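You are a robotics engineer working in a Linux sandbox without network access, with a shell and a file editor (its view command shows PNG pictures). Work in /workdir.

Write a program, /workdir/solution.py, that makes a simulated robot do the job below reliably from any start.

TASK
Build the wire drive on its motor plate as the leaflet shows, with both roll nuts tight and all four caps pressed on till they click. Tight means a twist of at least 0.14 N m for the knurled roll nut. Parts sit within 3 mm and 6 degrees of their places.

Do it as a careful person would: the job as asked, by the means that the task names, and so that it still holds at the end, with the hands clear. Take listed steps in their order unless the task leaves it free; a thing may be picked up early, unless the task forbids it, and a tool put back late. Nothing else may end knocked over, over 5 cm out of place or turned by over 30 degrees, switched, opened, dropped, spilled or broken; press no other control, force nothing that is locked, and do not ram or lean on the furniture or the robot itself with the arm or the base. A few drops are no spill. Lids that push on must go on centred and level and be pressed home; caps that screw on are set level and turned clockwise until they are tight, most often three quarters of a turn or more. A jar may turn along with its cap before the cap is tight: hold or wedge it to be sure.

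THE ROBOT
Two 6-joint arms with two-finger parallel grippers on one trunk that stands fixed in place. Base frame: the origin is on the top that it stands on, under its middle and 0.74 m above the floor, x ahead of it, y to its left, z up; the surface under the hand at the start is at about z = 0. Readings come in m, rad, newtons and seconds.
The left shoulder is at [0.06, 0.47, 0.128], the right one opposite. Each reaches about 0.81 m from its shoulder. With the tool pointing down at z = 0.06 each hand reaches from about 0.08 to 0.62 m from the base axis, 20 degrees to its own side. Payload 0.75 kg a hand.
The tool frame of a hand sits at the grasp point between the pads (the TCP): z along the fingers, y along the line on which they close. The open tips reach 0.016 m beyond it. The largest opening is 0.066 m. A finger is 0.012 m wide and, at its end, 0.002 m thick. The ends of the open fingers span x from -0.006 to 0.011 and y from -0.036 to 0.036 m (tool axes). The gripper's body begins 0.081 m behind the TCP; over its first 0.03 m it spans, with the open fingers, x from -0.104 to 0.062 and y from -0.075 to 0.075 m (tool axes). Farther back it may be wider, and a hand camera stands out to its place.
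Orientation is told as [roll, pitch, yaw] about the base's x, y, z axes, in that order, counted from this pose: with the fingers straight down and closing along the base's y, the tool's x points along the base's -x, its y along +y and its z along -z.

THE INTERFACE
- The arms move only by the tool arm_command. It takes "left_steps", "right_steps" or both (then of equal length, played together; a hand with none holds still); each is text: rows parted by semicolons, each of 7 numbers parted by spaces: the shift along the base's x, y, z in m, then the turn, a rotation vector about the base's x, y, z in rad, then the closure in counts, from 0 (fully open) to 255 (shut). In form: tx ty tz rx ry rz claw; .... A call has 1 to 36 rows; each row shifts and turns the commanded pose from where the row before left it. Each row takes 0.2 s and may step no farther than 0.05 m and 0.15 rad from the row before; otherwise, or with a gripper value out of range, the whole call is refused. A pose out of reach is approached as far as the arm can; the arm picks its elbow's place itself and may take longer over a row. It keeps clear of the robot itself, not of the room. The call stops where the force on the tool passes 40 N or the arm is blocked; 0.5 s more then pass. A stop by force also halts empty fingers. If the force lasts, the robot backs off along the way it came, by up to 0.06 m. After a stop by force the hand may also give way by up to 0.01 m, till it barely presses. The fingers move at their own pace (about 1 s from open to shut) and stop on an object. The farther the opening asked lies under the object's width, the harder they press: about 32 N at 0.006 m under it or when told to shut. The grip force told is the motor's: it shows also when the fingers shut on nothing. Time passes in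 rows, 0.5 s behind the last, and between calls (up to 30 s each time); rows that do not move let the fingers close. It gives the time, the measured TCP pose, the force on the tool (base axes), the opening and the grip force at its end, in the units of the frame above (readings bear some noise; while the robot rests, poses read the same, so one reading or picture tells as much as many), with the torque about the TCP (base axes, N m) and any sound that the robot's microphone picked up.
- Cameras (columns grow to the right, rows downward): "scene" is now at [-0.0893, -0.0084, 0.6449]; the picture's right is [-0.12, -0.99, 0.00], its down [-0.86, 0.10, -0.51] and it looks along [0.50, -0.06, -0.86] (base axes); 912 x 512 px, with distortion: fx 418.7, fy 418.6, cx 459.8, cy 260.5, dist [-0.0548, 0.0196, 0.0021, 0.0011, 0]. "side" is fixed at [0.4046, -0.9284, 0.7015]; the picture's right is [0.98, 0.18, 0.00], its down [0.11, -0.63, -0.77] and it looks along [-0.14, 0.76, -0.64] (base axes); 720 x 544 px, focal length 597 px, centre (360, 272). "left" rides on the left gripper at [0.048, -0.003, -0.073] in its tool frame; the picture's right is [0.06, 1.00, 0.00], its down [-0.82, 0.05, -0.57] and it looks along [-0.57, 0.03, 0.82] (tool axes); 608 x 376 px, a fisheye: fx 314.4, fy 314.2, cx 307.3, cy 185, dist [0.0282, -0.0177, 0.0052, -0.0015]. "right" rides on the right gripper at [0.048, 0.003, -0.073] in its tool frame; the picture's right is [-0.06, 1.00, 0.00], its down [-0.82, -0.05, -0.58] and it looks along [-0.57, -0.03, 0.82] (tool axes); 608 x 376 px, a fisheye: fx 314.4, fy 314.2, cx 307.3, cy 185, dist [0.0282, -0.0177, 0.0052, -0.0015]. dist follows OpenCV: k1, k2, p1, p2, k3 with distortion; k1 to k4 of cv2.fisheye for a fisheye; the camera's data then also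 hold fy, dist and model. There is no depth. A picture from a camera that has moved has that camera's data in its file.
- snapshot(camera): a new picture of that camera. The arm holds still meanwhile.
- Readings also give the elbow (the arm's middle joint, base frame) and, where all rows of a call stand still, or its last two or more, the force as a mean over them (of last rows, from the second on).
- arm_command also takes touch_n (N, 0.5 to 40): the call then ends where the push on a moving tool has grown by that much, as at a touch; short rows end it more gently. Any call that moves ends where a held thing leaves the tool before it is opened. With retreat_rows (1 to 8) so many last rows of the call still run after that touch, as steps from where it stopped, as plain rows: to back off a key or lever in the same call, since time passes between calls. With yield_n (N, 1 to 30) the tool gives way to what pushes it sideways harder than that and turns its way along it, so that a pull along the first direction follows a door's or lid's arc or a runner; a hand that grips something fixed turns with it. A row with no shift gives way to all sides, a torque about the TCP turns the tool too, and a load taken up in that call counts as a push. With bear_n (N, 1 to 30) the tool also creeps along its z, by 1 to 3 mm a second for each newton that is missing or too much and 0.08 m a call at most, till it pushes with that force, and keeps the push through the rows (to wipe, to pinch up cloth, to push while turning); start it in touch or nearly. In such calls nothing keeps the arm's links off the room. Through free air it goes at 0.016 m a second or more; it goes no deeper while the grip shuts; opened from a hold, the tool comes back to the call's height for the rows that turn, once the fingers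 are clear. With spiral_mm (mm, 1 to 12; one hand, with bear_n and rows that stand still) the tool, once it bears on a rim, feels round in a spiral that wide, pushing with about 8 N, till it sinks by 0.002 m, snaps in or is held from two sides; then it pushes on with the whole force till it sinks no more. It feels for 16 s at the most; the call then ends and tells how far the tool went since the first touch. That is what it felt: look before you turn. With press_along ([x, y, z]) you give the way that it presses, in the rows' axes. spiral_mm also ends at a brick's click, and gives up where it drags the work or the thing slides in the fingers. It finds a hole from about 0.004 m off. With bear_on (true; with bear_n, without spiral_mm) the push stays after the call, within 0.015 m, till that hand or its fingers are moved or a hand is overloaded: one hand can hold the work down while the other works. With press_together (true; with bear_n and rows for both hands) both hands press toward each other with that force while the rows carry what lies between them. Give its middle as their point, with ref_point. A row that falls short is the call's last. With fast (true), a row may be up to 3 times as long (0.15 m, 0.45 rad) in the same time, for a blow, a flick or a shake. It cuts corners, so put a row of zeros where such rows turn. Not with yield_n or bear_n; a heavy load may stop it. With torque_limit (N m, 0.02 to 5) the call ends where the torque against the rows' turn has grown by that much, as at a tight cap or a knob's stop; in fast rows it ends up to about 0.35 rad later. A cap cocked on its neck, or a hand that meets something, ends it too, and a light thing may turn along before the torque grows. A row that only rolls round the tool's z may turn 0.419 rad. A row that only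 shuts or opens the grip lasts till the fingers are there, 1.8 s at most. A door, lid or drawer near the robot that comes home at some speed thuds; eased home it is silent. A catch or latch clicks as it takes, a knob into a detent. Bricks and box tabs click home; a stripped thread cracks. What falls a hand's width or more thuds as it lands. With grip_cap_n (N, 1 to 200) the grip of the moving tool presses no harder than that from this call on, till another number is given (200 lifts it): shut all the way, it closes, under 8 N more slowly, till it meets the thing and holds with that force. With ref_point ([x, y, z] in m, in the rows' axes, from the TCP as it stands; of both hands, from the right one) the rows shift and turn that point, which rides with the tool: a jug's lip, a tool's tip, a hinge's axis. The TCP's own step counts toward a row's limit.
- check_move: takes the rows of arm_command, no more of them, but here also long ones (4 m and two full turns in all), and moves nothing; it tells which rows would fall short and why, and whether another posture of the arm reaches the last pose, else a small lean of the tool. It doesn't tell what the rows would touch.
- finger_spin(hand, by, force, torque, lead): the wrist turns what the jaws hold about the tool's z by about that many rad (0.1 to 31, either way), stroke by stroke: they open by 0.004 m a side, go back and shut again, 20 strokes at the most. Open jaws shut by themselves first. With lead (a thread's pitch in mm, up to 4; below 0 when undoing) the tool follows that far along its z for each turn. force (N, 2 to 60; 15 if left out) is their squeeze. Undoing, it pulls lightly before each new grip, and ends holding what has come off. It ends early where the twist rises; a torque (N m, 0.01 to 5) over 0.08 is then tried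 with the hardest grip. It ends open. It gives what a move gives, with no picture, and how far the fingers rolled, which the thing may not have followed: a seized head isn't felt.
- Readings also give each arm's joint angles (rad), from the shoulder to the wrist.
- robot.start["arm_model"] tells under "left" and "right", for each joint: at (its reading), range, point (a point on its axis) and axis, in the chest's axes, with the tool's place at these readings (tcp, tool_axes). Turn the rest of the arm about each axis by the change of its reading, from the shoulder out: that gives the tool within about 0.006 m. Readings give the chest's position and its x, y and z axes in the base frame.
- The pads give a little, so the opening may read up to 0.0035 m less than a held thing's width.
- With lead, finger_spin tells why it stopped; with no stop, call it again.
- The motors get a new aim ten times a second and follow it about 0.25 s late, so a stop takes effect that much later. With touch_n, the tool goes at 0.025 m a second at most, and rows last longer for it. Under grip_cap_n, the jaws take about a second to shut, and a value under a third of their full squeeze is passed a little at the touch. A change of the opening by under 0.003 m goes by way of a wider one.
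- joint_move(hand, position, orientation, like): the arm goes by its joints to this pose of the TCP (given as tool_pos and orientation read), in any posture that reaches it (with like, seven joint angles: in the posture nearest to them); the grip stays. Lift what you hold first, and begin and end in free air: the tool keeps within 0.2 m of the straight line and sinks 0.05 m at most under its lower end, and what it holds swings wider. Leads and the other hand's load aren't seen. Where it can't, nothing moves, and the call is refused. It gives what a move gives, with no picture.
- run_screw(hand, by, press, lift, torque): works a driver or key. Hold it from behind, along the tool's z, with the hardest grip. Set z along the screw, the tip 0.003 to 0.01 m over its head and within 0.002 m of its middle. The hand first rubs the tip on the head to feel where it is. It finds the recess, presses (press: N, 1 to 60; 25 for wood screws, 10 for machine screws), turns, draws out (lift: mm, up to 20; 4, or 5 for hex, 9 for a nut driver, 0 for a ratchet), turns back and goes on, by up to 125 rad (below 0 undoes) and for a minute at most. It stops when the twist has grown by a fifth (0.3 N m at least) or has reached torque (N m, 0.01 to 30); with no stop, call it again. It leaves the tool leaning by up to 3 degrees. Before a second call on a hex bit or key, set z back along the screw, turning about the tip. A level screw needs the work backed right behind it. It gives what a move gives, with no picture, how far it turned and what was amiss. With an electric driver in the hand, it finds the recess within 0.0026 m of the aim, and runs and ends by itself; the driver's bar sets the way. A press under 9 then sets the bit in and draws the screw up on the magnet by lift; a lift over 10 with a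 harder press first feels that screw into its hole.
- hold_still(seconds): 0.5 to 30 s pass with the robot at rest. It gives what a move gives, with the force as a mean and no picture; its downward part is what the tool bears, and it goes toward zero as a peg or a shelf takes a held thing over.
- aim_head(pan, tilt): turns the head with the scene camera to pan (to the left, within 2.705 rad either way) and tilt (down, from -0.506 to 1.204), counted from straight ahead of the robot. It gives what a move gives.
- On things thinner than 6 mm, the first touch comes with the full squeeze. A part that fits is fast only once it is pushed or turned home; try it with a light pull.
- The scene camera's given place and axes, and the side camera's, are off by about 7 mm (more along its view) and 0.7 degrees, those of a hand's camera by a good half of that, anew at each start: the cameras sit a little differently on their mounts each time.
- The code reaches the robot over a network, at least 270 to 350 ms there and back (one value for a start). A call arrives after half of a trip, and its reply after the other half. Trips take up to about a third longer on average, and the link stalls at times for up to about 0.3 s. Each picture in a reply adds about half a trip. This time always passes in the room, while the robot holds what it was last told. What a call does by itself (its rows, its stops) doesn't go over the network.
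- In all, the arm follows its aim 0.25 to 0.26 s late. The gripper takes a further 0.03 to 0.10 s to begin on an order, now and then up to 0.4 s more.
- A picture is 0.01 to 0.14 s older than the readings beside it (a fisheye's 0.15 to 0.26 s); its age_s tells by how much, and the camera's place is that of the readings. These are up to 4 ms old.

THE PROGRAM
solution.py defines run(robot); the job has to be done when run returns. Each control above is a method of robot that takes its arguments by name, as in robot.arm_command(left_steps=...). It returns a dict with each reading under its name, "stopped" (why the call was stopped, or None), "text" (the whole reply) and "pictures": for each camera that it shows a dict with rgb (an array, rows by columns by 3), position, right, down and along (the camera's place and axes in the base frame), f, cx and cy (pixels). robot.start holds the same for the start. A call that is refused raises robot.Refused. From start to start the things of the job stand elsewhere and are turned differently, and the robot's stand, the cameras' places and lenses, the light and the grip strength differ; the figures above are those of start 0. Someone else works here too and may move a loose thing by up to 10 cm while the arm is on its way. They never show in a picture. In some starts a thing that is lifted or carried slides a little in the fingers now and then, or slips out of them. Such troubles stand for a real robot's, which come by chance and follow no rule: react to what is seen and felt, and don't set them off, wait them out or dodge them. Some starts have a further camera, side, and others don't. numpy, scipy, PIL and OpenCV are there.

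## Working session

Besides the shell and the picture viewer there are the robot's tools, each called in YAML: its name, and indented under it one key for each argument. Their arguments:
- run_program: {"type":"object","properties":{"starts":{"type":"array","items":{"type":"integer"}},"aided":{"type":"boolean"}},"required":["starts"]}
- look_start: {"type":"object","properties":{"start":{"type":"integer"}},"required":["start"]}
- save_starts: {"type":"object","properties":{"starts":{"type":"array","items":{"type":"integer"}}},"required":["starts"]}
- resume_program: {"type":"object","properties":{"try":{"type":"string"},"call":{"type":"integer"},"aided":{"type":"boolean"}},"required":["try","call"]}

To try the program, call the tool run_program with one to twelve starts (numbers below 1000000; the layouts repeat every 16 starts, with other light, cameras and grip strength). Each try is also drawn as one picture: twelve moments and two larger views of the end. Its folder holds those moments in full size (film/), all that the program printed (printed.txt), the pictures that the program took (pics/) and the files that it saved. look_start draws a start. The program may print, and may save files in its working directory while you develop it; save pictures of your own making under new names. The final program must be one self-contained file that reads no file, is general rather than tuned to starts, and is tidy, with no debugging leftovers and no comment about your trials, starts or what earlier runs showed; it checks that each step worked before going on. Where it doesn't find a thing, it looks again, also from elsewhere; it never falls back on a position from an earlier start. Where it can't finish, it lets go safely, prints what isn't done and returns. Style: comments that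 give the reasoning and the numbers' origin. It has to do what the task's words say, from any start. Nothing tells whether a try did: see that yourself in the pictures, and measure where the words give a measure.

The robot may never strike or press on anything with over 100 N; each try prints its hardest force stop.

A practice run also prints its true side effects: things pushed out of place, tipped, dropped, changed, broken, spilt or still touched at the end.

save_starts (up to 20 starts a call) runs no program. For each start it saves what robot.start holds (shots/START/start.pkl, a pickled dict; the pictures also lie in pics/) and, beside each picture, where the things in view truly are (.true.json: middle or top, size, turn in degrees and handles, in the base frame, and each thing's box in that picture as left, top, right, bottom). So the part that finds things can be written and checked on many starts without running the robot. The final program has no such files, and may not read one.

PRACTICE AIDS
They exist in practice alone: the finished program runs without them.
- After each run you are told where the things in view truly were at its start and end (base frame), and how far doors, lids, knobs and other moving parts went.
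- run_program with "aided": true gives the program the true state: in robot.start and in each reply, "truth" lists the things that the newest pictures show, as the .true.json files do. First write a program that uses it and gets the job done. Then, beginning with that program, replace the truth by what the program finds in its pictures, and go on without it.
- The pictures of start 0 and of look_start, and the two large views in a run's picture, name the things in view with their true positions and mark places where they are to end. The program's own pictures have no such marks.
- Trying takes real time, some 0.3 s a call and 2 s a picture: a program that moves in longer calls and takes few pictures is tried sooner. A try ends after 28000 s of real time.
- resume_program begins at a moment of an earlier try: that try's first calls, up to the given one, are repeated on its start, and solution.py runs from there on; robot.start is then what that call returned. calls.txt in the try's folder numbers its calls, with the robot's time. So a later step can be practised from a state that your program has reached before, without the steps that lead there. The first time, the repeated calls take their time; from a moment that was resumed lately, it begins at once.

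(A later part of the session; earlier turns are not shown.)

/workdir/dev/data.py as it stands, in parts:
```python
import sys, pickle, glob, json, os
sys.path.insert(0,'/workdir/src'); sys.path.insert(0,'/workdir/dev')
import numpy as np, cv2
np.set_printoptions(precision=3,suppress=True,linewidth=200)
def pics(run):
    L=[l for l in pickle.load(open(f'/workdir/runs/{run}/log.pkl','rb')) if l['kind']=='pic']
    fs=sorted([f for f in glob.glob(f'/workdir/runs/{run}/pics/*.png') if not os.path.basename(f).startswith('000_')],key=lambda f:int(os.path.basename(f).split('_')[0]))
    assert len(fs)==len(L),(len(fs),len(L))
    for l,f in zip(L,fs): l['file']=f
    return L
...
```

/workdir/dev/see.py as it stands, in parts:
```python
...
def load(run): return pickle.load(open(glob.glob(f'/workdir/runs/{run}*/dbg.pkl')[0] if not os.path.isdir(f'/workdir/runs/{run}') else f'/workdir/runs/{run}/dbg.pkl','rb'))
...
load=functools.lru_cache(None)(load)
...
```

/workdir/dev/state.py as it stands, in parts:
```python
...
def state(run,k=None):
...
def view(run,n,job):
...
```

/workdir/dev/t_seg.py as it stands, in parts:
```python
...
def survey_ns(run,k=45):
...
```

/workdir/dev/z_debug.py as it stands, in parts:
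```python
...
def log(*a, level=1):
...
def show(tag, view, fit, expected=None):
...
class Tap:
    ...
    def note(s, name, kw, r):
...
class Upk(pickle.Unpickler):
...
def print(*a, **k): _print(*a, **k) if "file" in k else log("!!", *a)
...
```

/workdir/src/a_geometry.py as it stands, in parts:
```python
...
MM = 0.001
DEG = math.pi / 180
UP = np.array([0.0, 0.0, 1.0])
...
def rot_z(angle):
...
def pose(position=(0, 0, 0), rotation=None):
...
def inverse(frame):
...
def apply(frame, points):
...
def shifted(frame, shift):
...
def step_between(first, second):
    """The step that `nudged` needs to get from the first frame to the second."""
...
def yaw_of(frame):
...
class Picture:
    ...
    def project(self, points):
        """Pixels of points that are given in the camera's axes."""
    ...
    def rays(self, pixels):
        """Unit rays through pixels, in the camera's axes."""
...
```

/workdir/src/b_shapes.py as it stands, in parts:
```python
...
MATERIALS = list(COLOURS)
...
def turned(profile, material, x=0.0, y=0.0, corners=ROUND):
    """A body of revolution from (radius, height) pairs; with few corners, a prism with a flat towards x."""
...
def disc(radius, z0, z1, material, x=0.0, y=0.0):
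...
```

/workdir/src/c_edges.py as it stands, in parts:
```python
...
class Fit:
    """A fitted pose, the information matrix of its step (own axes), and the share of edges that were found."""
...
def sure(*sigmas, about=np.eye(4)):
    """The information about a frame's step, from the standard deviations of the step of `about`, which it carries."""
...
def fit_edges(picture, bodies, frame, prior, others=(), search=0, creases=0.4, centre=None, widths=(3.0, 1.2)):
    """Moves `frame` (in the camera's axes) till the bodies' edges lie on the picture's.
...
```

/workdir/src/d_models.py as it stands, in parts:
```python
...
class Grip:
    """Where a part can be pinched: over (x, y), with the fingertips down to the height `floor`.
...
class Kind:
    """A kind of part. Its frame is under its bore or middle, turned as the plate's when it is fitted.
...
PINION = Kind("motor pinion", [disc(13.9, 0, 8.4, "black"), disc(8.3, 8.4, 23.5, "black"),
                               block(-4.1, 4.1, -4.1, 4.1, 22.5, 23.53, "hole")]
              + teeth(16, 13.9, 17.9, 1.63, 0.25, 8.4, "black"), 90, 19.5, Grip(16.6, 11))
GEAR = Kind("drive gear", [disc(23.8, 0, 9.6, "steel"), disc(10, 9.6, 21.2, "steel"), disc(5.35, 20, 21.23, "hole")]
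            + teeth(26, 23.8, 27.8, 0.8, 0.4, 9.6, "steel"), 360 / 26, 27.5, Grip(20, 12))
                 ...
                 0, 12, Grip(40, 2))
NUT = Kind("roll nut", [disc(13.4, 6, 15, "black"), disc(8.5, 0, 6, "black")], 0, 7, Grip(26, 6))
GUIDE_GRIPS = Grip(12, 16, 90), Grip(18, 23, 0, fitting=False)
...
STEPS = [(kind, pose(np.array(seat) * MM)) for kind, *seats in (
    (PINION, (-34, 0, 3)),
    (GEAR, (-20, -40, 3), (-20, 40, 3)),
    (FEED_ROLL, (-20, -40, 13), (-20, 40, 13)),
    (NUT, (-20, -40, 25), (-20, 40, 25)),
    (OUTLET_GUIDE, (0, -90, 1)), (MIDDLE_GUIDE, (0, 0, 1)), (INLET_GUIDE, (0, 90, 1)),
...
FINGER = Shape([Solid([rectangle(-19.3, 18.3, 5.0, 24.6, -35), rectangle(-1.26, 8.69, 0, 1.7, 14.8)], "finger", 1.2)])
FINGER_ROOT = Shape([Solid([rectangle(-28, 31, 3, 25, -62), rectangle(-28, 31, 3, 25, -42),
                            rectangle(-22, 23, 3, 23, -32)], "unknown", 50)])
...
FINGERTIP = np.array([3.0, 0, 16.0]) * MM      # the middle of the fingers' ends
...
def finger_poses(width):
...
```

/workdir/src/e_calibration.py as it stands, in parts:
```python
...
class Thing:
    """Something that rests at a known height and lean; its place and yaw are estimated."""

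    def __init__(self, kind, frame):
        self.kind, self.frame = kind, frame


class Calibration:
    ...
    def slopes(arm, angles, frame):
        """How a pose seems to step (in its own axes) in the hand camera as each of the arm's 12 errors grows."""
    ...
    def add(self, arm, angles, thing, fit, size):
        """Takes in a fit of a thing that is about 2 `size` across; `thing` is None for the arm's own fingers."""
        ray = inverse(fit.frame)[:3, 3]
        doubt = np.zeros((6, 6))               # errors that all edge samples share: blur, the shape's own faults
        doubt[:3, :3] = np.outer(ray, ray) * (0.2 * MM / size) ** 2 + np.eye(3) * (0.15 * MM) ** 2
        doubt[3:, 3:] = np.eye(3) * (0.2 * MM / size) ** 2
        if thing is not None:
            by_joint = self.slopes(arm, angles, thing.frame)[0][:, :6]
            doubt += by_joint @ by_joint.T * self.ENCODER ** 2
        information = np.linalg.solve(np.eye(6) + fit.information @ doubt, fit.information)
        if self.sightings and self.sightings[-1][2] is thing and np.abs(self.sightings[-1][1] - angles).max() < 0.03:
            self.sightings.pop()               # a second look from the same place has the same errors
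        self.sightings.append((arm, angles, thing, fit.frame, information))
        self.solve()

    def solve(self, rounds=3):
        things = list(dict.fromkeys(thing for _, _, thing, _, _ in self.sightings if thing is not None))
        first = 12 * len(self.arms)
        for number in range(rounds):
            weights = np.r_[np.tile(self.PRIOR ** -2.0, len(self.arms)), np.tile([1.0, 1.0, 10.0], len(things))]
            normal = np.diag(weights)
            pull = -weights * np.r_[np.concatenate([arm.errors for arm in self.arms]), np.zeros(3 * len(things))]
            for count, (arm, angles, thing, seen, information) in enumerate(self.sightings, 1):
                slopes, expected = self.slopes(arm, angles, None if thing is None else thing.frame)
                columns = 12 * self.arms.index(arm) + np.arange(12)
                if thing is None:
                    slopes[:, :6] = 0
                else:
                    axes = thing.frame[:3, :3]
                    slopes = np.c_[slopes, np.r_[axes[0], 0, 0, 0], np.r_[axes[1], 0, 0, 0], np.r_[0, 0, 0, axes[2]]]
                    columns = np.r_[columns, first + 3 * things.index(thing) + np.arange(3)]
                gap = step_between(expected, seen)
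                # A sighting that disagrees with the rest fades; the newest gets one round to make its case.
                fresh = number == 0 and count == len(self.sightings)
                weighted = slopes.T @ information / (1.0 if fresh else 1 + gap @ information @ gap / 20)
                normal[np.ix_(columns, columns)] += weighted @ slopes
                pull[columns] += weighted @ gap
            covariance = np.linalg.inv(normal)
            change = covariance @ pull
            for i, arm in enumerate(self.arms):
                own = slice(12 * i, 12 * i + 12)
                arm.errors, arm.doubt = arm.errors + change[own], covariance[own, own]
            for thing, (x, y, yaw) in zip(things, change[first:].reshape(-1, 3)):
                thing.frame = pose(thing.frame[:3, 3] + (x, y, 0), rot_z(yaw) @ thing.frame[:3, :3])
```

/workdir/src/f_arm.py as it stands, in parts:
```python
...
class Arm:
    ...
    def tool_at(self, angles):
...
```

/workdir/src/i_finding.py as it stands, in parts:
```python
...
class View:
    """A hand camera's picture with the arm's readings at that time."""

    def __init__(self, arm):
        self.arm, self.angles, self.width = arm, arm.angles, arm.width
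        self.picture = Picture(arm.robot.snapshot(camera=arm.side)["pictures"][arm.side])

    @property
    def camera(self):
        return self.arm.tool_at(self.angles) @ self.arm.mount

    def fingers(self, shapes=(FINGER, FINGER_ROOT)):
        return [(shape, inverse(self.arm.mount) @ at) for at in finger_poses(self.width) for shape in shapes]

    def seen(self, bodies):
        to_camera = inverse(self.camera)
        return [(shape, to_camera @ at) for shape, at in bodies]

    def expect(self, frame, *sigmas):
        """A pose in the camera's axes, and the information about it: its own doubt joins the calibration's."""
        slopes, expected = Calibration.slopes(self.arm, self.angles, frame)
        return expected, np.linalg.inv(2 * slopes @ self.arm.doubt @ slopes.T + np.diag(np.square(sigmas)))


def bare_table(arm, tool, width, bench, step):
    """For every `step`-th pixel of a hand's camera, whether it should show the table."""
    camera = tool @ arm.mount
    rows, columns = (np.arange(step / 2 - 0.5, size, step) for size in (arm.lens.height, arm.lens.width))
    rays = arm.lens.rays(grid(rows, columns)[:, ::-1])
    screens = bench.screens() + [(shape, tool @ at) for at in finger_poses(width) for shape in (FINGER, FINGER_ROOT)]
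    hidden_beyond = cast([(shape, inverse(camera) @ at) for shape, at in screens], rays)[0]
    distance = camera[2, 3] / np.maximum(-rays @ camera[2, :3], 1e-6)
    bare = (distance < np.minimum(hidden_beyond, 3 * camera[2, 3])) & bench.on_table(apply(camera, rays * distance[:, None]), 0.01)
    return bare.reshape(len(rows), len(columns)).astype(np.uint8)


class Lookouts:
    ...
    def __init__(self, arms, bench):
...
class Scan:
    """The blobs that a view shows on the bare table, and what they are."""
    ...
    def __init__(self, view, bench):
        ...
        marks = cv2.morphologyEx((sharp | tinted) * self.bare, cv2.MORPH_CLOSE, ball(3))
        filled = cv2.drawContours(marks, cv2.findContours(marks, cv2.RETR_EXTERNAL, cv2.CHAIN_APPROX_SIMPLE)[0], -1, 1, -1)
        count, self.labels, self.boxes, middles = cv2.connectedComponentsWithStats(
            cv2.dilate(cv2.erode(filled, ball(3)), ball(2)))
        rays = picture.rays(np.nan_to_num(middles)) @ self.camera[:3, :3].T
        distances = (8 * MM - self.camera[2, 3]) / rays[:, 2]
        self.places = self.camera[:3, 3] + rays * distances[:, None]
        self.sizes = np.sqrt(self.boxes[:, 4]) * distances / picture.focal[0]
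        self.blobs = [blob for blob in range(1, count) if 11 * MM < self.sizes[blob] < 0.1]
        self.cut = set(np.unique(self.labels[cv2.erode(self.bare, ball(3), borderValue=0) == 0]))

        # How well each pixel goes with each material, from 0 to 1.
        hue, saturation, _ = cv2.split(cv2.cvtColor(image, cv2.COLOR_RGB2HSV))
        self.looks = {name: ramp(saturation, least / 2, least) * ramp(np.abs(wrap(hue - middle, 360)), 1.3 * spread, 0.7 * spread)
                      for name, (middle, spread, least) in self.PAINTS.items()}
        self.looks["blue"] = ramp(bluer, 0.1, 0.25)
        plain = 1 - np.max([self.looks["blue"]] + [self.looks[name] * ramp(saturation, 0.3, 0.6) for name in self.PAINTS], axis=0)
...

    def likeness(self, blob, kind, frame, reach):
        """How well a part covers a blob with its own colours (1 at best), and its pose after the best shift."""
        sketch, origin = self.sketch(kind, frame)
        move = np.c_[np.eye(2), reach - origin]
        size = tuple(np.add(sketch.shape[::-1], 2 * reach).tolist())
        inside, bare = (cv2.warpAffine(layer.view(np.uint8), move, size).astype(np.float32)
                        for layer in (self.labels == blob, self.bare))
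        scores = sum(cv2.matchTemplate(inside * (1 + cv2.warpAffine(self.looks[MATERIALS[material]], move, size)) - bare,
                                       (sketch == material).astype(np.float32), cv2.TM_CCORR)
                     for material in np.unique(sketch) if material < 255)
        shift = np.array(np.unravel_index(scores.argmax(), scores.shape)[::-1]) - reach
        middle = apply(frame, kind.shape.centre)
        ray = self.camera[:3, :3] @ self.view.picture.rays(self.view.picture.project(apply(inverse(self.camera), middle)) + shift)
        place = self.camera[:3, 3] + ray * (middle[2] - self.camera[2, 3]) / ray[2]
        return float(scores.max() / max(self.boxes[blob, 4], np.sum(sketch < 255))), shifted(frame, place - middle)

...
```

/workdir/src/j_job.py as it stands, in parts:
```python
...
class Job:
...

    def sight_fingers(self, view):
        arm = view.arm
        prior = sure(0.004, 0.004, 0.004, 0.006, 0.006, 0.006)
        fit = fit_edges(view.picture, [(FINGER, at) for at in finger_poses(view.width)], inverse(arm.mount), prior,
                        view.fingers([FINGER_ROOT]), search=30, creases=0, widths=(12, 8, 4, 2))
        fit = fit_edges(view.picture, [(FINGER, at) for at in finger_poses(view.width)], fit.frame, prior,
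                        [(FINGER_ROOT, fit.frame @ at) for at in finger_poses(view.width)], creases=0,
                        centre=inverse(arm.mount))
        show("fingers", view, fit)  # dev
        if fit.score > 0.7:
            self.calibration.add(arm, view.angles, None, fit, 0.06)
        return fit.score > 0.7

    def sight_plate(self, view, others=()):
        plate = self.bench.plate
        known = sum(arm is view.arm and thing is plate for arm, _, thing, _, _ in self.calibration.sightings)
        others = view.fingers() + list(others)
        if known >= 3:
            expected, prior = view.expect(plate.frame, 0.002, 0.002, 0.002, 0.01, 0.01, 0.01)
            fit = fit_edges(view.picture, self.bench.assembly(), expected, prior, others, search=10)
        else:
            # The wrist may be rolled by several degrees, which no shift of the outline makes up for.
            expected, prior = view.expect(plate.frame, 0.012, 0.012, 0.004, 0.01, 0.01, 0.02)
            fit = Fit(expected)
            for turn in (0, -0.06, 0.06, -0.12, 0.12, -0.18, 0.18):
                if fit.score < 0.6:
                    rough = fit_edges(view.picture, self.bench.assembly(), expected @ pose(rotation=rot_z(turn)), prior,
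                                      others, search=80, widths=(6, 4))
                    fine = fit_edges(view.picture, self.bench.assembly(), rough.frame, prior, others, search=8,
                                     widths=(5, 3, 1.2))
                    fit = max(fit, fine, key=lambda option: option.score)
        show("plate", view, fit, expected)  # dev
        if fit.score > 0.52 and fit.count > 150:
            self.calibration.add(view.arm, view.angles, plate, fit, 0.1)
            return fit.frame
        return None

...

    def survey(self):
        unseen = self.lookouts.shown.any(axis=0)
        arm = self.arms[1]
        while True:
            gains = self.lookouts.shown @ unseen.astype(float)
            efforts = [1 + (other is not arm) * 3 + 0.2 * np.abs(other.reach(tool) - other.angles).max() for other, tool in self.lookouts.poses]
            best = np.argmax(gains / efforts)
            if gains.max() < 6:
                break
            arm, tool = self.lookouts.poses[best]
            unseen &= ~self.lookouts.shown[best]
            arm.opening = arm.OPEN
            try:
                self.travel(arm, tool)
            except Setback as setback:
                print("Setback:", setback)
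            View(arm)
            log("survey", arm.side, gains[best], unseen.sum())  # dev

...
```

```bash
cd /workdir; python3 - <<'E'
p='src/d_models.py'; s=open(p).read()
s=s.replace('''NUT = Kind("roll nut", [disc(13.4, 6, 15, "black"), disc(8.5, 0, 6, "black")], 0, 7, Grip(26, 6))''','''NUT = Kind("roll nut", [turned([(13.3, 6.4), (13.3, 14.1), (12.6, 15.1)], "black"), disc(9, 0, 6.4, "black")],
           0, 7, Grip(26, 5))''')
open(p,'w').write(s)
p='src/e_calibration.py'; s=open(p).read()
s=s.replace('''    def __init__(self, kind, frame):
        self.kind, self.frame = kind, frame
''','''    def __init__(self, kind, frame, score=1.0):
        self.kind, self.frame, self.score = kind, frame, score

    def move_to(self, frame):
        """Takes the place and yaw of a fitted pose, but not its height and lean."""
        turn = frame[:3, :3] @ self.frame[:3, :3].T
        self.frame = pose((*frame[:2, 3], self.frame[2, 3]), rot_z(yaw_of(turn)) @ self.frame[:3, :3])
''')
s=s.replace('''        if self.sightings and self.sightings[-1][2] is thing and np.abs(self.sightings[-1][1] - angles).max() < 0.03:
            self.sightings.pop()               # a second look from the same place has the same errors
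        self.sightings.append((arm, angles, thing, fit.frame, information))
        self.solve()
''','''        # A second look from the same place has the same errors, so it takes the place of the first.
        self.sightings = [old for old in self.sightings if old[2] is not thing or np.abs(old[1] - angles).max() > 0.03]
        self.sightings.append((arm, angles, thing, fit.frame, information))
        self.solve()
''')
s=s.replace("def solve(self, rounds=3):","def solve(self, rounds=3):")
open(p,'w').write(s)
p='src/i_finding.py'; s=open(p).read()
a=s.index("    def likeness(")
s=s[:a]+'''    def under(self, part):
        """The share of a part that is in plain view, and the blob that covers it there (0 for none)."""
        if np.linalg.norm(part.frame[:3, 3] - self.camera[:3, 3]) > 0.6:
            return 0.0, 0
        sketch, origin = self.sketch(part.kind, part.frame)
        bare, labels = (cv2.warpAffine(layer.astype(np.uint8), np.c_[np.eye(2), -origin], sketch.shape[::-1])[sketch < 255]
                        for layer in (self.bare, self.labels))
        counts = np.bincount(labels[bare > 0], minlength=1).astype(float)
        counts[0] /= 5
        return bare.mean(), counts.argmax()

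    def likeness(self, blob, kind, frame, reach):
        """How well a part covers a blob with its own colours (1 at best), and its pose after the best shift."""
        sketch, origin = self.sketch(kind, frame)
        move = np.c_[np.eye(2), reach - origin]
        size = tuple(np.add(sketch.shape[::-1], 2 * reach).tolist())
        inside, bare = (cv2.warpAffine(layer.view(np.uint8), move, size).astype(np.float32)
                        for layer in (self.labels == blob, self.bare))
        scores = sum(cv2.matchTemplate(inside * (1 + cv2.warpAffine(self.looks[MATERIALS[material]], move, size)) - bare,
                                       (sketch == material).astype(np.float32), cv2.TM_CCORR)
                     for material in np.unique(sketch) if material < 255)
        shift = np.array(np.unravel_index(scores.argmax(), scores.shape)[::-1]) - reach
        middle, picture = apply(frame, kind.shape.centre), self.view.picture
        ray = self.camera[:3, :3] @ picture.rays(picture.project(apply(inverse(self.camera), middle)) + shift)
        place = self.camera[:3, 3] + ray * (middle[2] - self.camera[2, 3]) / ray[2]
        return float(scores.max() / max(self.boxes[blob, 4], np.sum(sketch < 255))), shifted(frame, place - middle)

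    def weigh(self, blob, part):
        """How well a part explains a blob by both its edges and its colours, and the fit of those edges."""
        kind = part.kind
        expected, prior = self.view.expect(part.frame, 0.004, 0.004, 0.002, 0.01, 0.01, 0.15 if kind.period else 0.001)
        fit = fit_edges(self.view.picture, [(kind.shape, np.eye(4))], expected, prior, self.others, search=6, widths=(3, 2, 1.2))
        toothed = 1.3 if kind in (PINION, GEAR) else 1.0       # many of the teeth's edges are too fine to be seen
        return toothed * fit.score * self.likeness(blob, kind, self.camera @ fit.frame, 0)[0], fit

    def identify(self, blob, kinds):
        """The part that explains a blob best, and its fit."""
        guesses = []
        for kind in kinds:
            for yaw in np.arange(0, kind.period or 0.01, min(kind.period / 3, 15 * DEG) or 1):
                frame = pose(self.places[blob] * (1, 1, 0), rot_z(yaw)) @ pose(-kind.shape.centre * (1, 1, 0))
                score, frame = self.likeness(blob, kind, frame, 4 + self.boxes[blob, 2:4].max() // 3)
                guesses.append(Thing(kind, frame, score))
        fits = {}
        for guess in sorted(guesses, key=lambda guess: -guess.score):
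            if sum(other.kind is guess.kind for other in fits) < 3 and len(fits) < 7:
                guess.score, fits[guess] = self.weigh(blob, guess)
        best = max(fits, key=lambda guess: guess.score)
        best.move_to(self.camera @ fits[best].frame)
        return best, fits[best]
'''
open(p,'w').write(s)
p='src/j_job.py'; s=open(p).read()
s=s.replace('''    def survey(self):''','''    def note(self, view):
        """Brings the list of loose parts up to date with what a view shows."""
        scan, loose = Scan(view, self.bench), self.bench.loose
        kinds = list(dict.fromkeys(kind for kind, _ in STEPS[len(self.bench.fitted):]))
        covered = {part: scan.under(part) for part in loose}
        for part, (share, blob) in covered.items():
            if share > 0.8 and not blob and np.linalg.norm(part.frame[:3, 3] - scan.camera[:3, 3]) < 0.35:
                log("gone", part.kind.name, np.round(part.frame[:2, 3], 3))  # dev
                loose.remove(part)
        for blob in scan.blobs:
            known = [part for part in covered if covered[part][1] == blob]
            if len(known) > 1 or (known and covered[known[0]][0] < 0.6):
                continue
            part, fit = scan.identify(blob, kinds)
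            score = part.score
            if known:
                # What a better view has shown counts for a part's being what it was.
                old_score, old_fit = scan.weigh(blob, known[0])
                if old_score + 0.05 + 0.3 * max(known[0].score - old_score, 0) > score:
                    part, fit, score = known[0], old_fit, old_score
                    part.score = max(part.score, score)
            if score < (0.36 if blob in scan.cut else 0.3):
                if not known:
                    self.glimpses.append(scan.places[blob])
                continue
            if part not in loose:
                log("found", part.kind.name, np.round(part.frame[:2, 3], 3), "%.2f" % score, "cut" * (blob in scan.cut), ["%s %.2f" % (old.kind.name, old.score) for old in known])  # dev
                loose[:] = [other for other in loose if other not in known] + [part]
            if score > 0.45 and np.linalg.norm(fit.frame[:3, 3]) < 0.36:
                self.calibration.add(view.arm, view.angles, part, fit, 0.7 * part.kind.shape.radius)

    def survey(self):''')
open(p,'w').write(s)
E
cd dev; cat > t_note.py <<'E'
from t_seg import *
import builtins
for run in sys.argv[1:]:
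  j=state(run,0); e=state(run); j.bench.loose=[]; j.glimpses=[]; L=[]
  builtins.log=lambda *a: L.append((n,)+a)
  def err():
    return ' '.join('%s %s'%(a.side[0],np.round(1000*np.abs([(inverse(j.bench.plate.frame)@a.tool_at(q)-inverse(e.bench.plate.frame)@b.tool_at(q))[:3,3] for arm,q,t,_,_ in e.calibration.sightings if arm is b and t is not None]).max(0),1)) for a,b in zip(j.arms,e.arms))
  e0=err(); t=time.time()
  for n in survey_ns(run): j.note(view(run,n,j))
  print(run,len(j.bench.loose),'glimpses',len(j.glimpses),'sightings',len(j.calibration.sightings),'cpu %.0f'%(time.time()-t),e0,'->',err())
  for l in L:
      if l[1]=='gone' or l[-1] or l[-2]: print('  ',*l)
E
python3 t_note.py 011_start5 011_start1 > ../tmp/o1 & python3 t_note.py 011_start3 011_start4; wait; cat ../tmp/o1
```

```text
011_start3 20 glimpses 17 sightings 102 cpu 63 l [1.9 2.3 1.2] r [0.6 1.2 0.9] -> l [0.3 0.9 0.6] r [0.9 1.9 1.7]
   55 found drive gear [ 0.394 -0.115] 0.65 cut []
   64 found pivot cap [ 0.342 -0.193] 0.50 cut []
   84 found spring tensioner [0.314 0.443] 0.45 cut []
   84 found orange pressure arm [0.379 0.295] 0.59 cut []
   93 found drive gear [0.346 0.158] 0.49 cut []
   93 found pressure roll [0.177 0.378] 0.60 cut []
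   163 found motor pinion [0.125 0.27 ] 0.77  ['motor pinion 0.69']
011_start4 20 glimpses 11 sightings 97 cpu 57 l [0.5 0.6 0.5] r [1.3 0.7 0.5] -> l [0.8 1.1 0.4] r [2.3 0.9 1. ]
   55 found drive gear [0.344 0.213] 0.51 cut []
   58 found yellow pressure arm [ 0.174 -0.395] 0.39 cut []
   91 found orange pressure arm [0.542 0.268] 0.67 cut []
   91 found spring tensioner [0.559 0.336] 0.45 cut []
   168 found spring tensioner [0.561 0.334] 0.46  ['spring tensioner 0.49']
011_start5 24 glimpses 17 sightings 78 cpu 54 l [4.3 3.1 1.7] r [2.1 1.1 0.4] -> l [3.8 3.7 9.5] r [1.3 2.3 0.9]
   55 found feed roll [0.228 0.096] 0.75 cut []
   55 found spring tensioner [0.308 0.323] 0.52 cut []
   58 found spring tensioner [ 0.184 -0.634] 0.43 cut []
   58 found drive gear [ 0.215 -0.395] 0.62 cut []
   58 found yellow pressure arm [ 0.304 -0.283] 0.58 cut []
   58 found orange pressure arm [ 0.35  -0.139] 0.48 cut []
   64 found feed roll [-0.041 -0.202] 0.49 cut []
   67 found roll nut [0.339 0.074] 0.77 cut []
   76 found motor pinion [0.375 0.238] 0.55 cut []
   76 found pressure roll [0.402 0.169] 0.39 cut []
   94 found yellow pressure arm [ 0.299 -0.285] 0.38 cut []
   100 found feed roll [0.225 0.104] 0.51 cut []
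   126 found roll cap [0.289 0.213] 0.80 cut []
   135 found feed roll [0.223 0.102] 0.45 cut []
011_start1 21 glimpses 10 sightings 90 cpu 63 l [4.6 4.1 1.7] r [2.1 0.6 0.2] -> l [3.3 1.4 1.5] r [2.9 1.2 0.7]
   55 found spring tensioner [ 0.283 -0.024] 0.51 cut []
   61 found roll cap [0.088 0.284] 0.59 cut []
```

```bash
cd /workdir; python3 - <<'E'
p='src/i_finding.py'; s=open(p).read()
s=s.replace("if 11 * MM < self.sizes[blob] < 0.1]","if 11 * MM < self.sizes[blob] < 0.1 and distances[blob] < 0.45]")
open(p,'w').write(s)
p='src/j_job.py'; s=open(p).read()
s=s.replace('''            known = [part for part in covered if covered[part][1] == blob]
            if len(known) > 1 or (known and covered[known[0]][0] < 0.6):
                continue
            part, fit = scan.identify(blob, kinds)
''','''            part, fit = scan.identify(blob, kinds)
            known = [old for old in loose if covered.get(old, (0, 0))[1] == blob or np.linalg.norm(old.middle - part.middle) < 0.016]
            if len(known) > 1 or (known and covered.get(known[0], (0, 0))[0] < 0.6):
                continue
''')
open(p,'w').write(s)
p='src/e_calibration.py'; s=open(p).read()
s=s.replace('''    def move_to(''','''    @property
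    def middle(self):
        return apply(self.frame, self.kind.shape.centre)

    def move_to(''')
open(p,'w').write(s)
E
cd dev; cat >> t_note.py <<'E'
  T=Upk(open(f'/workdir/runs/{run}/state0.pkl','rb')).load()[1]
  D=[(p.middle-min((t['centre'] for t in T),key=lambda c:np.linalg.norm(p.middle-c)))[:2]*1000 for p in j.bench.loose if not p.kind.period or p.kind in (GEAR,PINION)]; D=np.array([d for d in D if np.abs(d).max()<15])
  print('  vs truth mean',D.mean(0).round(1),'sd',D.std(0).round(1),'plate',j.bench.plate.frame[:2,3].round(4),round(yaw_of(j.bench.plate.frame),4))
  for a,b in zip(j.arms,e.arms):
    print('  ',a.side,(a.errors*1000).round(0),'\n        ',(b.errors*1000).round(0))
    for name,sel in (('fing',lambda t:t is None),('plate',lambda t:t is j.bench.plate),('part',lambda t:t is not None and t.kind)):
      c=[]
      for arm,q,t,seen,I in j.calibration.sightings:
        if arm is a and sel(t): g=step_between(Calibration.slopes(arm,q,None if t is None else t.frame)[1],seen); c.append(g@I@g)
      print('     ',name,np.round(c if len(c)<10 else np.percentile(c,[25,50,75,90,100])))
E
sed -i 's/if l\[1\]==.gone. or l\[-1\] or l\[-2\]/if l[1]=="gone" or l[-1]/' t_note.py
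python3 t_note.py 011_start5  > ../tmp/o1 & python3 t_note.py 011_start1; wait; cat ../tmp/o1; grep -n "calibrated" -B14 ../runs/011_start5/full.txt | head -16
```

```text
011_start1 20 glimpses 4 sightings 93 cpu 57 l [4.6 4.1 1.7] r [2.1 0.6 0.2] -> l [3.4 1.5 1.4] r [3.2 1.  0.7]
  vs truth mean [-0.2  2.9] sd [1.6 0.7] plate [0.324 0.152] 0.0048
   left [-12.   8.  -3.  47.   6.  55.   2.   0.  -7.  -2.   6.  -1.] 
         [-14.   9.  -0.  51.   2.  56.   2.   0.  -7.  -3.   6.  -1.]
      fing [1142. 1249. 1509.    2.    8.    2.]
      plate [ 9. 17. 17. 26. 11.  7.  3.]
      part [ 1.  1.  3.  4. 15.]
   right [ 10.   8.  -7. -12. -12. -47.   6.  -2.  -1.  -8.  -7.   4.] 
         [ 10.  13. -15. -14. -10. -42.   6.  -2.  -1.  -7.  -8.   4.]
      fing [1. 1. 6. 1. 0. 3. 2.]
      plate [5. 7. 5. 7. 0. 5. 4.]
      part [1. 1. 2. 3. 3.]
011_start5 20 glimpses 13 sightings 82 cpu 60 l [4.3 3.1 1.7] r [2.1 1.1 0.4] -> l [3.9 3.6 9.4] r [1.4 2.7 1. ]
  vs truth mean [ 8.3 -1.9] sd [2.7 1.5] plate [ 0.181 -0.151] -0.0036
   left [ -7.   8.  -8.  17. -41. -51.   2.  -1.  -7.  -5.  -6.  -4.] 
         [ -7.  -3. -18.  13. -29. -59.   5.  -3.   2.  -4. -11.  10.]
      fing [ 941. 1136.  833. 1053.    4.    4.    7.]
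      plate [ 5. 11.  2.  6.  8.  3.  3.]
      part [1. 1. 2. 5. 5.]
   right [  7.   8.   1. -28. -35. -43.  -0.  -1.  -7.  -2.   2.   4.] 
         [  1.   5.   7. -28. -36. -41.  -0.  -1.  -7.  -0.   2.   4.]
      fing [1. 0. 1. 2. 1. 1. 0.]
      plate [ 5.  5.  7. 10.  6.  7.  1.]
      part [0. 1. 1. 3. 7.]
3-[11]     see fingers 0.75 164 
4-[11]     see plate 0.70 1802 [  1.5   9.4 -11.   48.7  -2.2 -58.9]
5-[14]     see fingers 0.82 166 
6-[14]     see plate 0.64 1840 [-1.5  0.3 -5.3  9.6  1.4  2.1]
7-[17]     see fingers 0.75 161 
8-[17]     see plate 0.64 1767 [-6.2 -0.4  0.2 -9.8  0.   1. ]
9-[20]     see fingers 0.83 165 
10-[20]     see plate 0.67 1808 [ -2.3  -3.2   2.5 -12.4  -7.9  -7.6]
11-[23]     see fingers 0.87 157 
12-[23]     see plate 0.63 2067 [-0.2  3.3 -1.6 -3.4  2.  -3.8]
13-[26]     see fingers 0.83 149 
14-[26]     see plate 0.66 1758 [ 0.8  4.4 -2.3 -0.5  8.1  2.7]
15-[29]     see fingers 0.84 158 
16-[29]     see plate 0.69 1977 [ 1.1  0.7 -0.7  1.7  6.6 -1.5]
17:[29] calibrated left 7 [  0. -11.  -2.   8. -32. -40.   5.  -3.   2.  -1. -11.   7.] [20.   5.4  8.8  3.5  4.   7.9  0.3  0.2  0.3  1.6  2.3  2.3] [ 0.1842 -0.1507  0.069 ]
18-[34]     see fingers 0.95 157 
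```

```bash
cd /workdir/dev; python3 see.py 011_start5 11 20 29 011_start1 11 full cols=2 k=1.4
```

```text
(no output)
```

View /workdir/tmp/a.png

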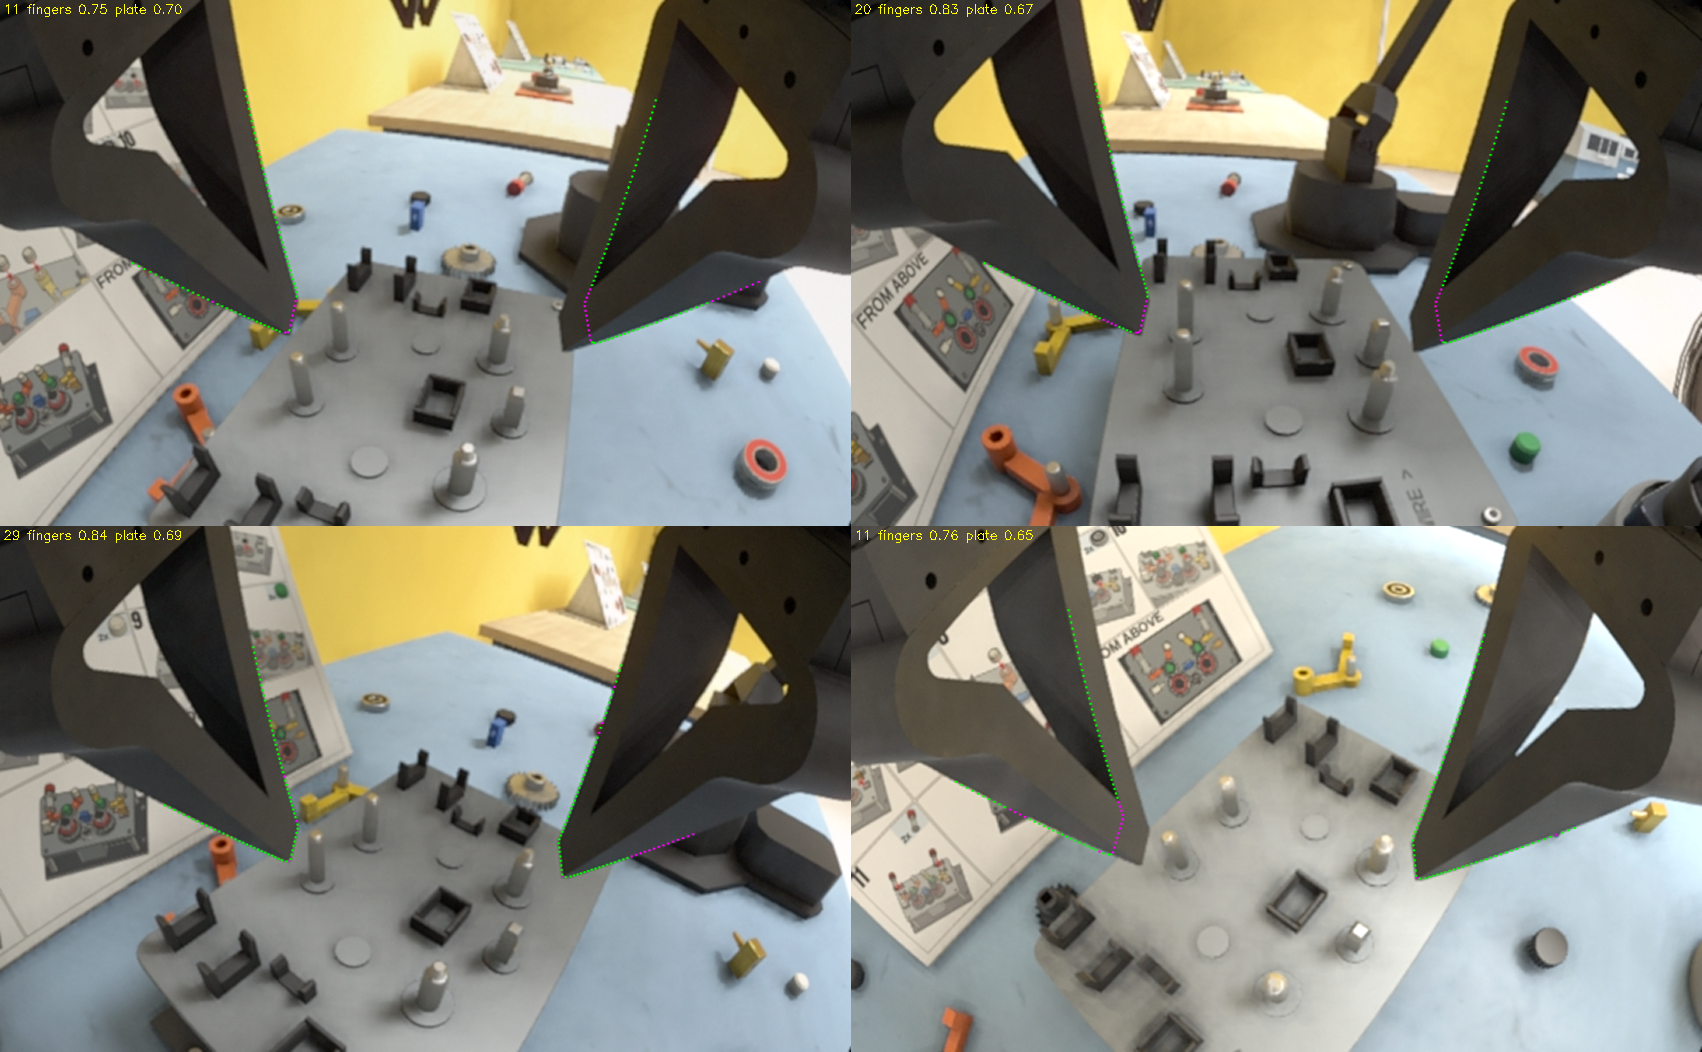

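```bash
cd /workdir; python3 - <<'E'
p='src/j_job.py'; s=open(p).read()
a=s.index("    def sight_fingers("); b=s.index("    def sight_plate(")
s=s[:a]+'''    def sight_fingers(self, view):
        fit = find_fingers(view)
        show("fingers", view, fit)  # dev
        if fit.score > 0.78:
            self.calibration.add(view.arm, view.angles, None, fit, 0.06)

'''+s[b:]
open(p,'w').write(s)
p='src/i_finding.py'; s=open(p).read()
s=s.replace('''def bare_table(''','''def find_fingers(view):
    """The tool's pose in its camera. From a wrong distance, the edges of the fingers' windows attract the fit."""
    fingers, told = [(FINGER, at) for at in finger_poses(view.width)], inverse(view.arm.told_mount)
    prior, fits = sure(0.004, 0.004, 0.004, 0.006, 0.006, 0.006), []
    for depth in np.arange(-12, 13, 3) * MM:
        fit = Fit(shifted(told, depth * UP))
        for search, widths in ((40, (8, 5, 3)), (0, (3, 1.2))):
            fit = fit_edges(view.picture, fingers, fit.frame, prior, [(FINGER_ROOT, fit.frame @ at) for _, at in fingers],
                            search=search, creases=0, centre=told, widths=widths)
        fits.append(fit)
    return max(fits, key=lambda fit: fit.score)


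def bare_table(''')
open(p,'w').write(s)
E
cd dev; cat > t_fing.py <<'E'
from t_seg import *
for run in sys.argv[1:]:
  j=state(run,0); txt=open(f'/workdir/runs/{run}/full.txt').read(); R={}
  for n in re.findall(r'\[(\d+)\] +see fingers',txt):
    v=view(run,int(n),j); t=time.time(); f=find_fingers(v); R.setdefault(v.arm.side,[]).append([f.score,*(apply(f.frame,FINGERTIP)-apply(inverse(v.arm.told_mount),FINGERTIP))*1000])
  for s,r in R.items(): r=np.array(r); print(run,s,r[:,0].round(2),np.median(r[:,1:],0).round(1),np.ptp(r[:,1:],axis=0).round(1),'%.1fs'%(time.time()-t))
E
python3 t_fing.py 011_start5 011_start3 > ../tmp/o1 & python3 t_fing.py 011_start1 011_start4; wait; cat ../tmp/o1
```

```text
011_start1 left [0.97 0.97 0.82 0.95 0.85 0.94 0.86] [-2.3 -0.5  7.1] [0.  0.3 1.2] 0.4s
011_start1 right [0.91 0.79 0.96 0.89 0.94 0.9  0.95] [-5.1  1.5  1. ] [0.1 0.2 1.1] 0.4s
011_start4 left [0.91 0.95 0.95 0.95 0.84 0.95 0.93] [-0.3  1.2  4.3] [0.  0.1 0.8] 0.6s
011_start4 right [0.97 0.72 0.98 0.91 0.9  0.92 0.95] [-0.9  1.6  2.1] [0.1 0.4 2.1] 0.6s
011_start5 left [0.81 0.95 0.82 0.89 0.89 0.85 0.85] [-1.3  0.   7.7] [0.  0.1 0.6] 0.6s
011_start5 right [0.95 0.78 0.92 0.89 0.92 0.93 0.97] [-0.2  1.   7. ] [0.  0.1 0.7] 0.6s
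011_start3 left [0.93 0.96 0.94 0.92 0.86 0.96 0.91] [-0.2 -2.3 -2.4] [0.1 0.3 1.1] 0.4s
011_start3 right [0.94 0.81 0.98 0.92 0.9  0.96 0.94] [-1.5  7.6 -0.5] [0.  0.1 0.4] 0.4s
```

```bash
cd /workdir; grep -h -A14 "## pivot cap" runs/011_start3/full.txt | head -0; for s in 1 3 4; do awk '/## pivot cap/{f=1} /## pressure roll/{f=0} f' runs/011_start$s/full.txt | grep -E "lower|push (3|6|10) " | head -4 | cut -c1-170; done; grep -h "robot's body" runs/011*/full.txt | head -3 | cut -c1-260; grep -h -m2 "left the tool" runs/011*/full.txt | head -2 | cut -c1-260; grep -h "finger_spin" runs/008*/full.txt | head -3 | cut -c1-400; grep -h DROP runs/*/full.txt | cut -c1-220
```

```text
[1462]   lower [9.9 6.7 2.8 1.3 0.7] [ 1.6 -2.2 12.1]
[1463]    push 3 [0.1 0.4 0.4] [-0.2  0.4  9.9] [ 0.17  0.14 -0.04] 15.3 roll -0.33 lag 0 heard: snap
[1464]    push 6 [-0.  -0.   0.4] [-2.2  1.5  9.4] [ 0.25  0.15 -0.04] 15.3 roll -0.33 lag -2 
[1465]    push 10 [-0.   0.  -0.1] [-2.5  1.8 16. ] [ 0.12 -0.02 -0.04] 15.3 roll -0.33 lag 0 
[1387]   lower [ 7.7  5.6  2.4 -0.6] [ 2.3 -5.2  3.8]
[1388]    push 3 [ 0.3  0.5 -1.4] [ 2.8 -5.4  8.9] [ 0.2   0.17 -0.01] 15.8 roll -0.31 lag 0 heard: snap
[1389]    push 6 [ 0.3  0.5 -1.8] [ 3.3 -6.1 14.7] [0.44 0.14 0.01] 15.7 roll -0.31 lag -2 
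[1390]    push 10 [ 0.  -0.1 -2.5] [  4.5 -10.7  20.3] [0.35 0.14 0.  ] 15.7 roll -0.31 lag 0 
[1566]   lower [ 2.  -0.2 -0.8] [ 0.8 -1.1  3.5]
[1602]   lower [9.6 7.2 4.1 0.2 0.2] [0.8 1.6 7.3]
[1603]    push 3 [ 0.3  0.5 -0.7] [ 3.9  7.  12.4] [-0.33  0.27 -0.02] 16.0 roll -0.06 lag 0 heard: snap
[1604]    push 6 [ 0.5  0.4 -0.3] [ 7.8 10.4 16.1] [-0.34  0.28 -0.03] 16.0 roll -0.06 lag 0 
[2062]       ~ arm_command left hand out of reach, approached as far as the arm can: row 1 (row 1: the arm would meet the robot's body; short by 0.01 m and 0.0 rad)
[2069]       ~ arm_command left hand out of reach, approached as far as the arm can: row 1 (row 1: the arm would meet the robot's body; short by 0.008 m and 0.0 rad)
[2076]       ~ arm_command left hand out of reach, approached as far as the arm can: row 1 (row 1: the arm would meet the robot's body; short by 0.01 m and 0.0 rad)
[3482]       ~ arm_command stopped in row 8 (left hand): the held thing left the tool; the commanded pose is now the measured one
[3482] !! Setback: the left arm stopped: stopped in row 8 (left hand): the held thing left the tool; the commanded pose is now the measured one
[201]       ~ finger_spin fingers rolled: 2.618 | strokes: 2 | stopped: the grip shut on nothing
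[202]       ~ finger_spin heard: thud, thud | stops so far: 2, the hardest at 43 N | fingers rolled: 2.793 | strokes: 2 | stopped: the grip shut on nothing
[212]       ~ finger_spin fingers rolled: 2.67 | strokes: 5 | stopped: the arm has no room for the strokes
[3486]    DROP from [ 0.28  -0.017  0.172] {'name': 'spring tensioner', 'centre': [0.231, -0.001, 0.011], 'size': [0.022, 0.066, 0.022], 'yaw': 43.0, 'tilt': 135, 'foot_top_z': [-0.005, 0.027]}
[332]    DROP from [0.094 0.091 0.173] {'name': 'drive gear', 'centre': [0.082, 0.116, 0.011], 'size': [0.056, 0.055, 0.022], 'yaw': 170.0, 'tilt': 0, 'foot_top_z': [0.0, 0.022]}
```

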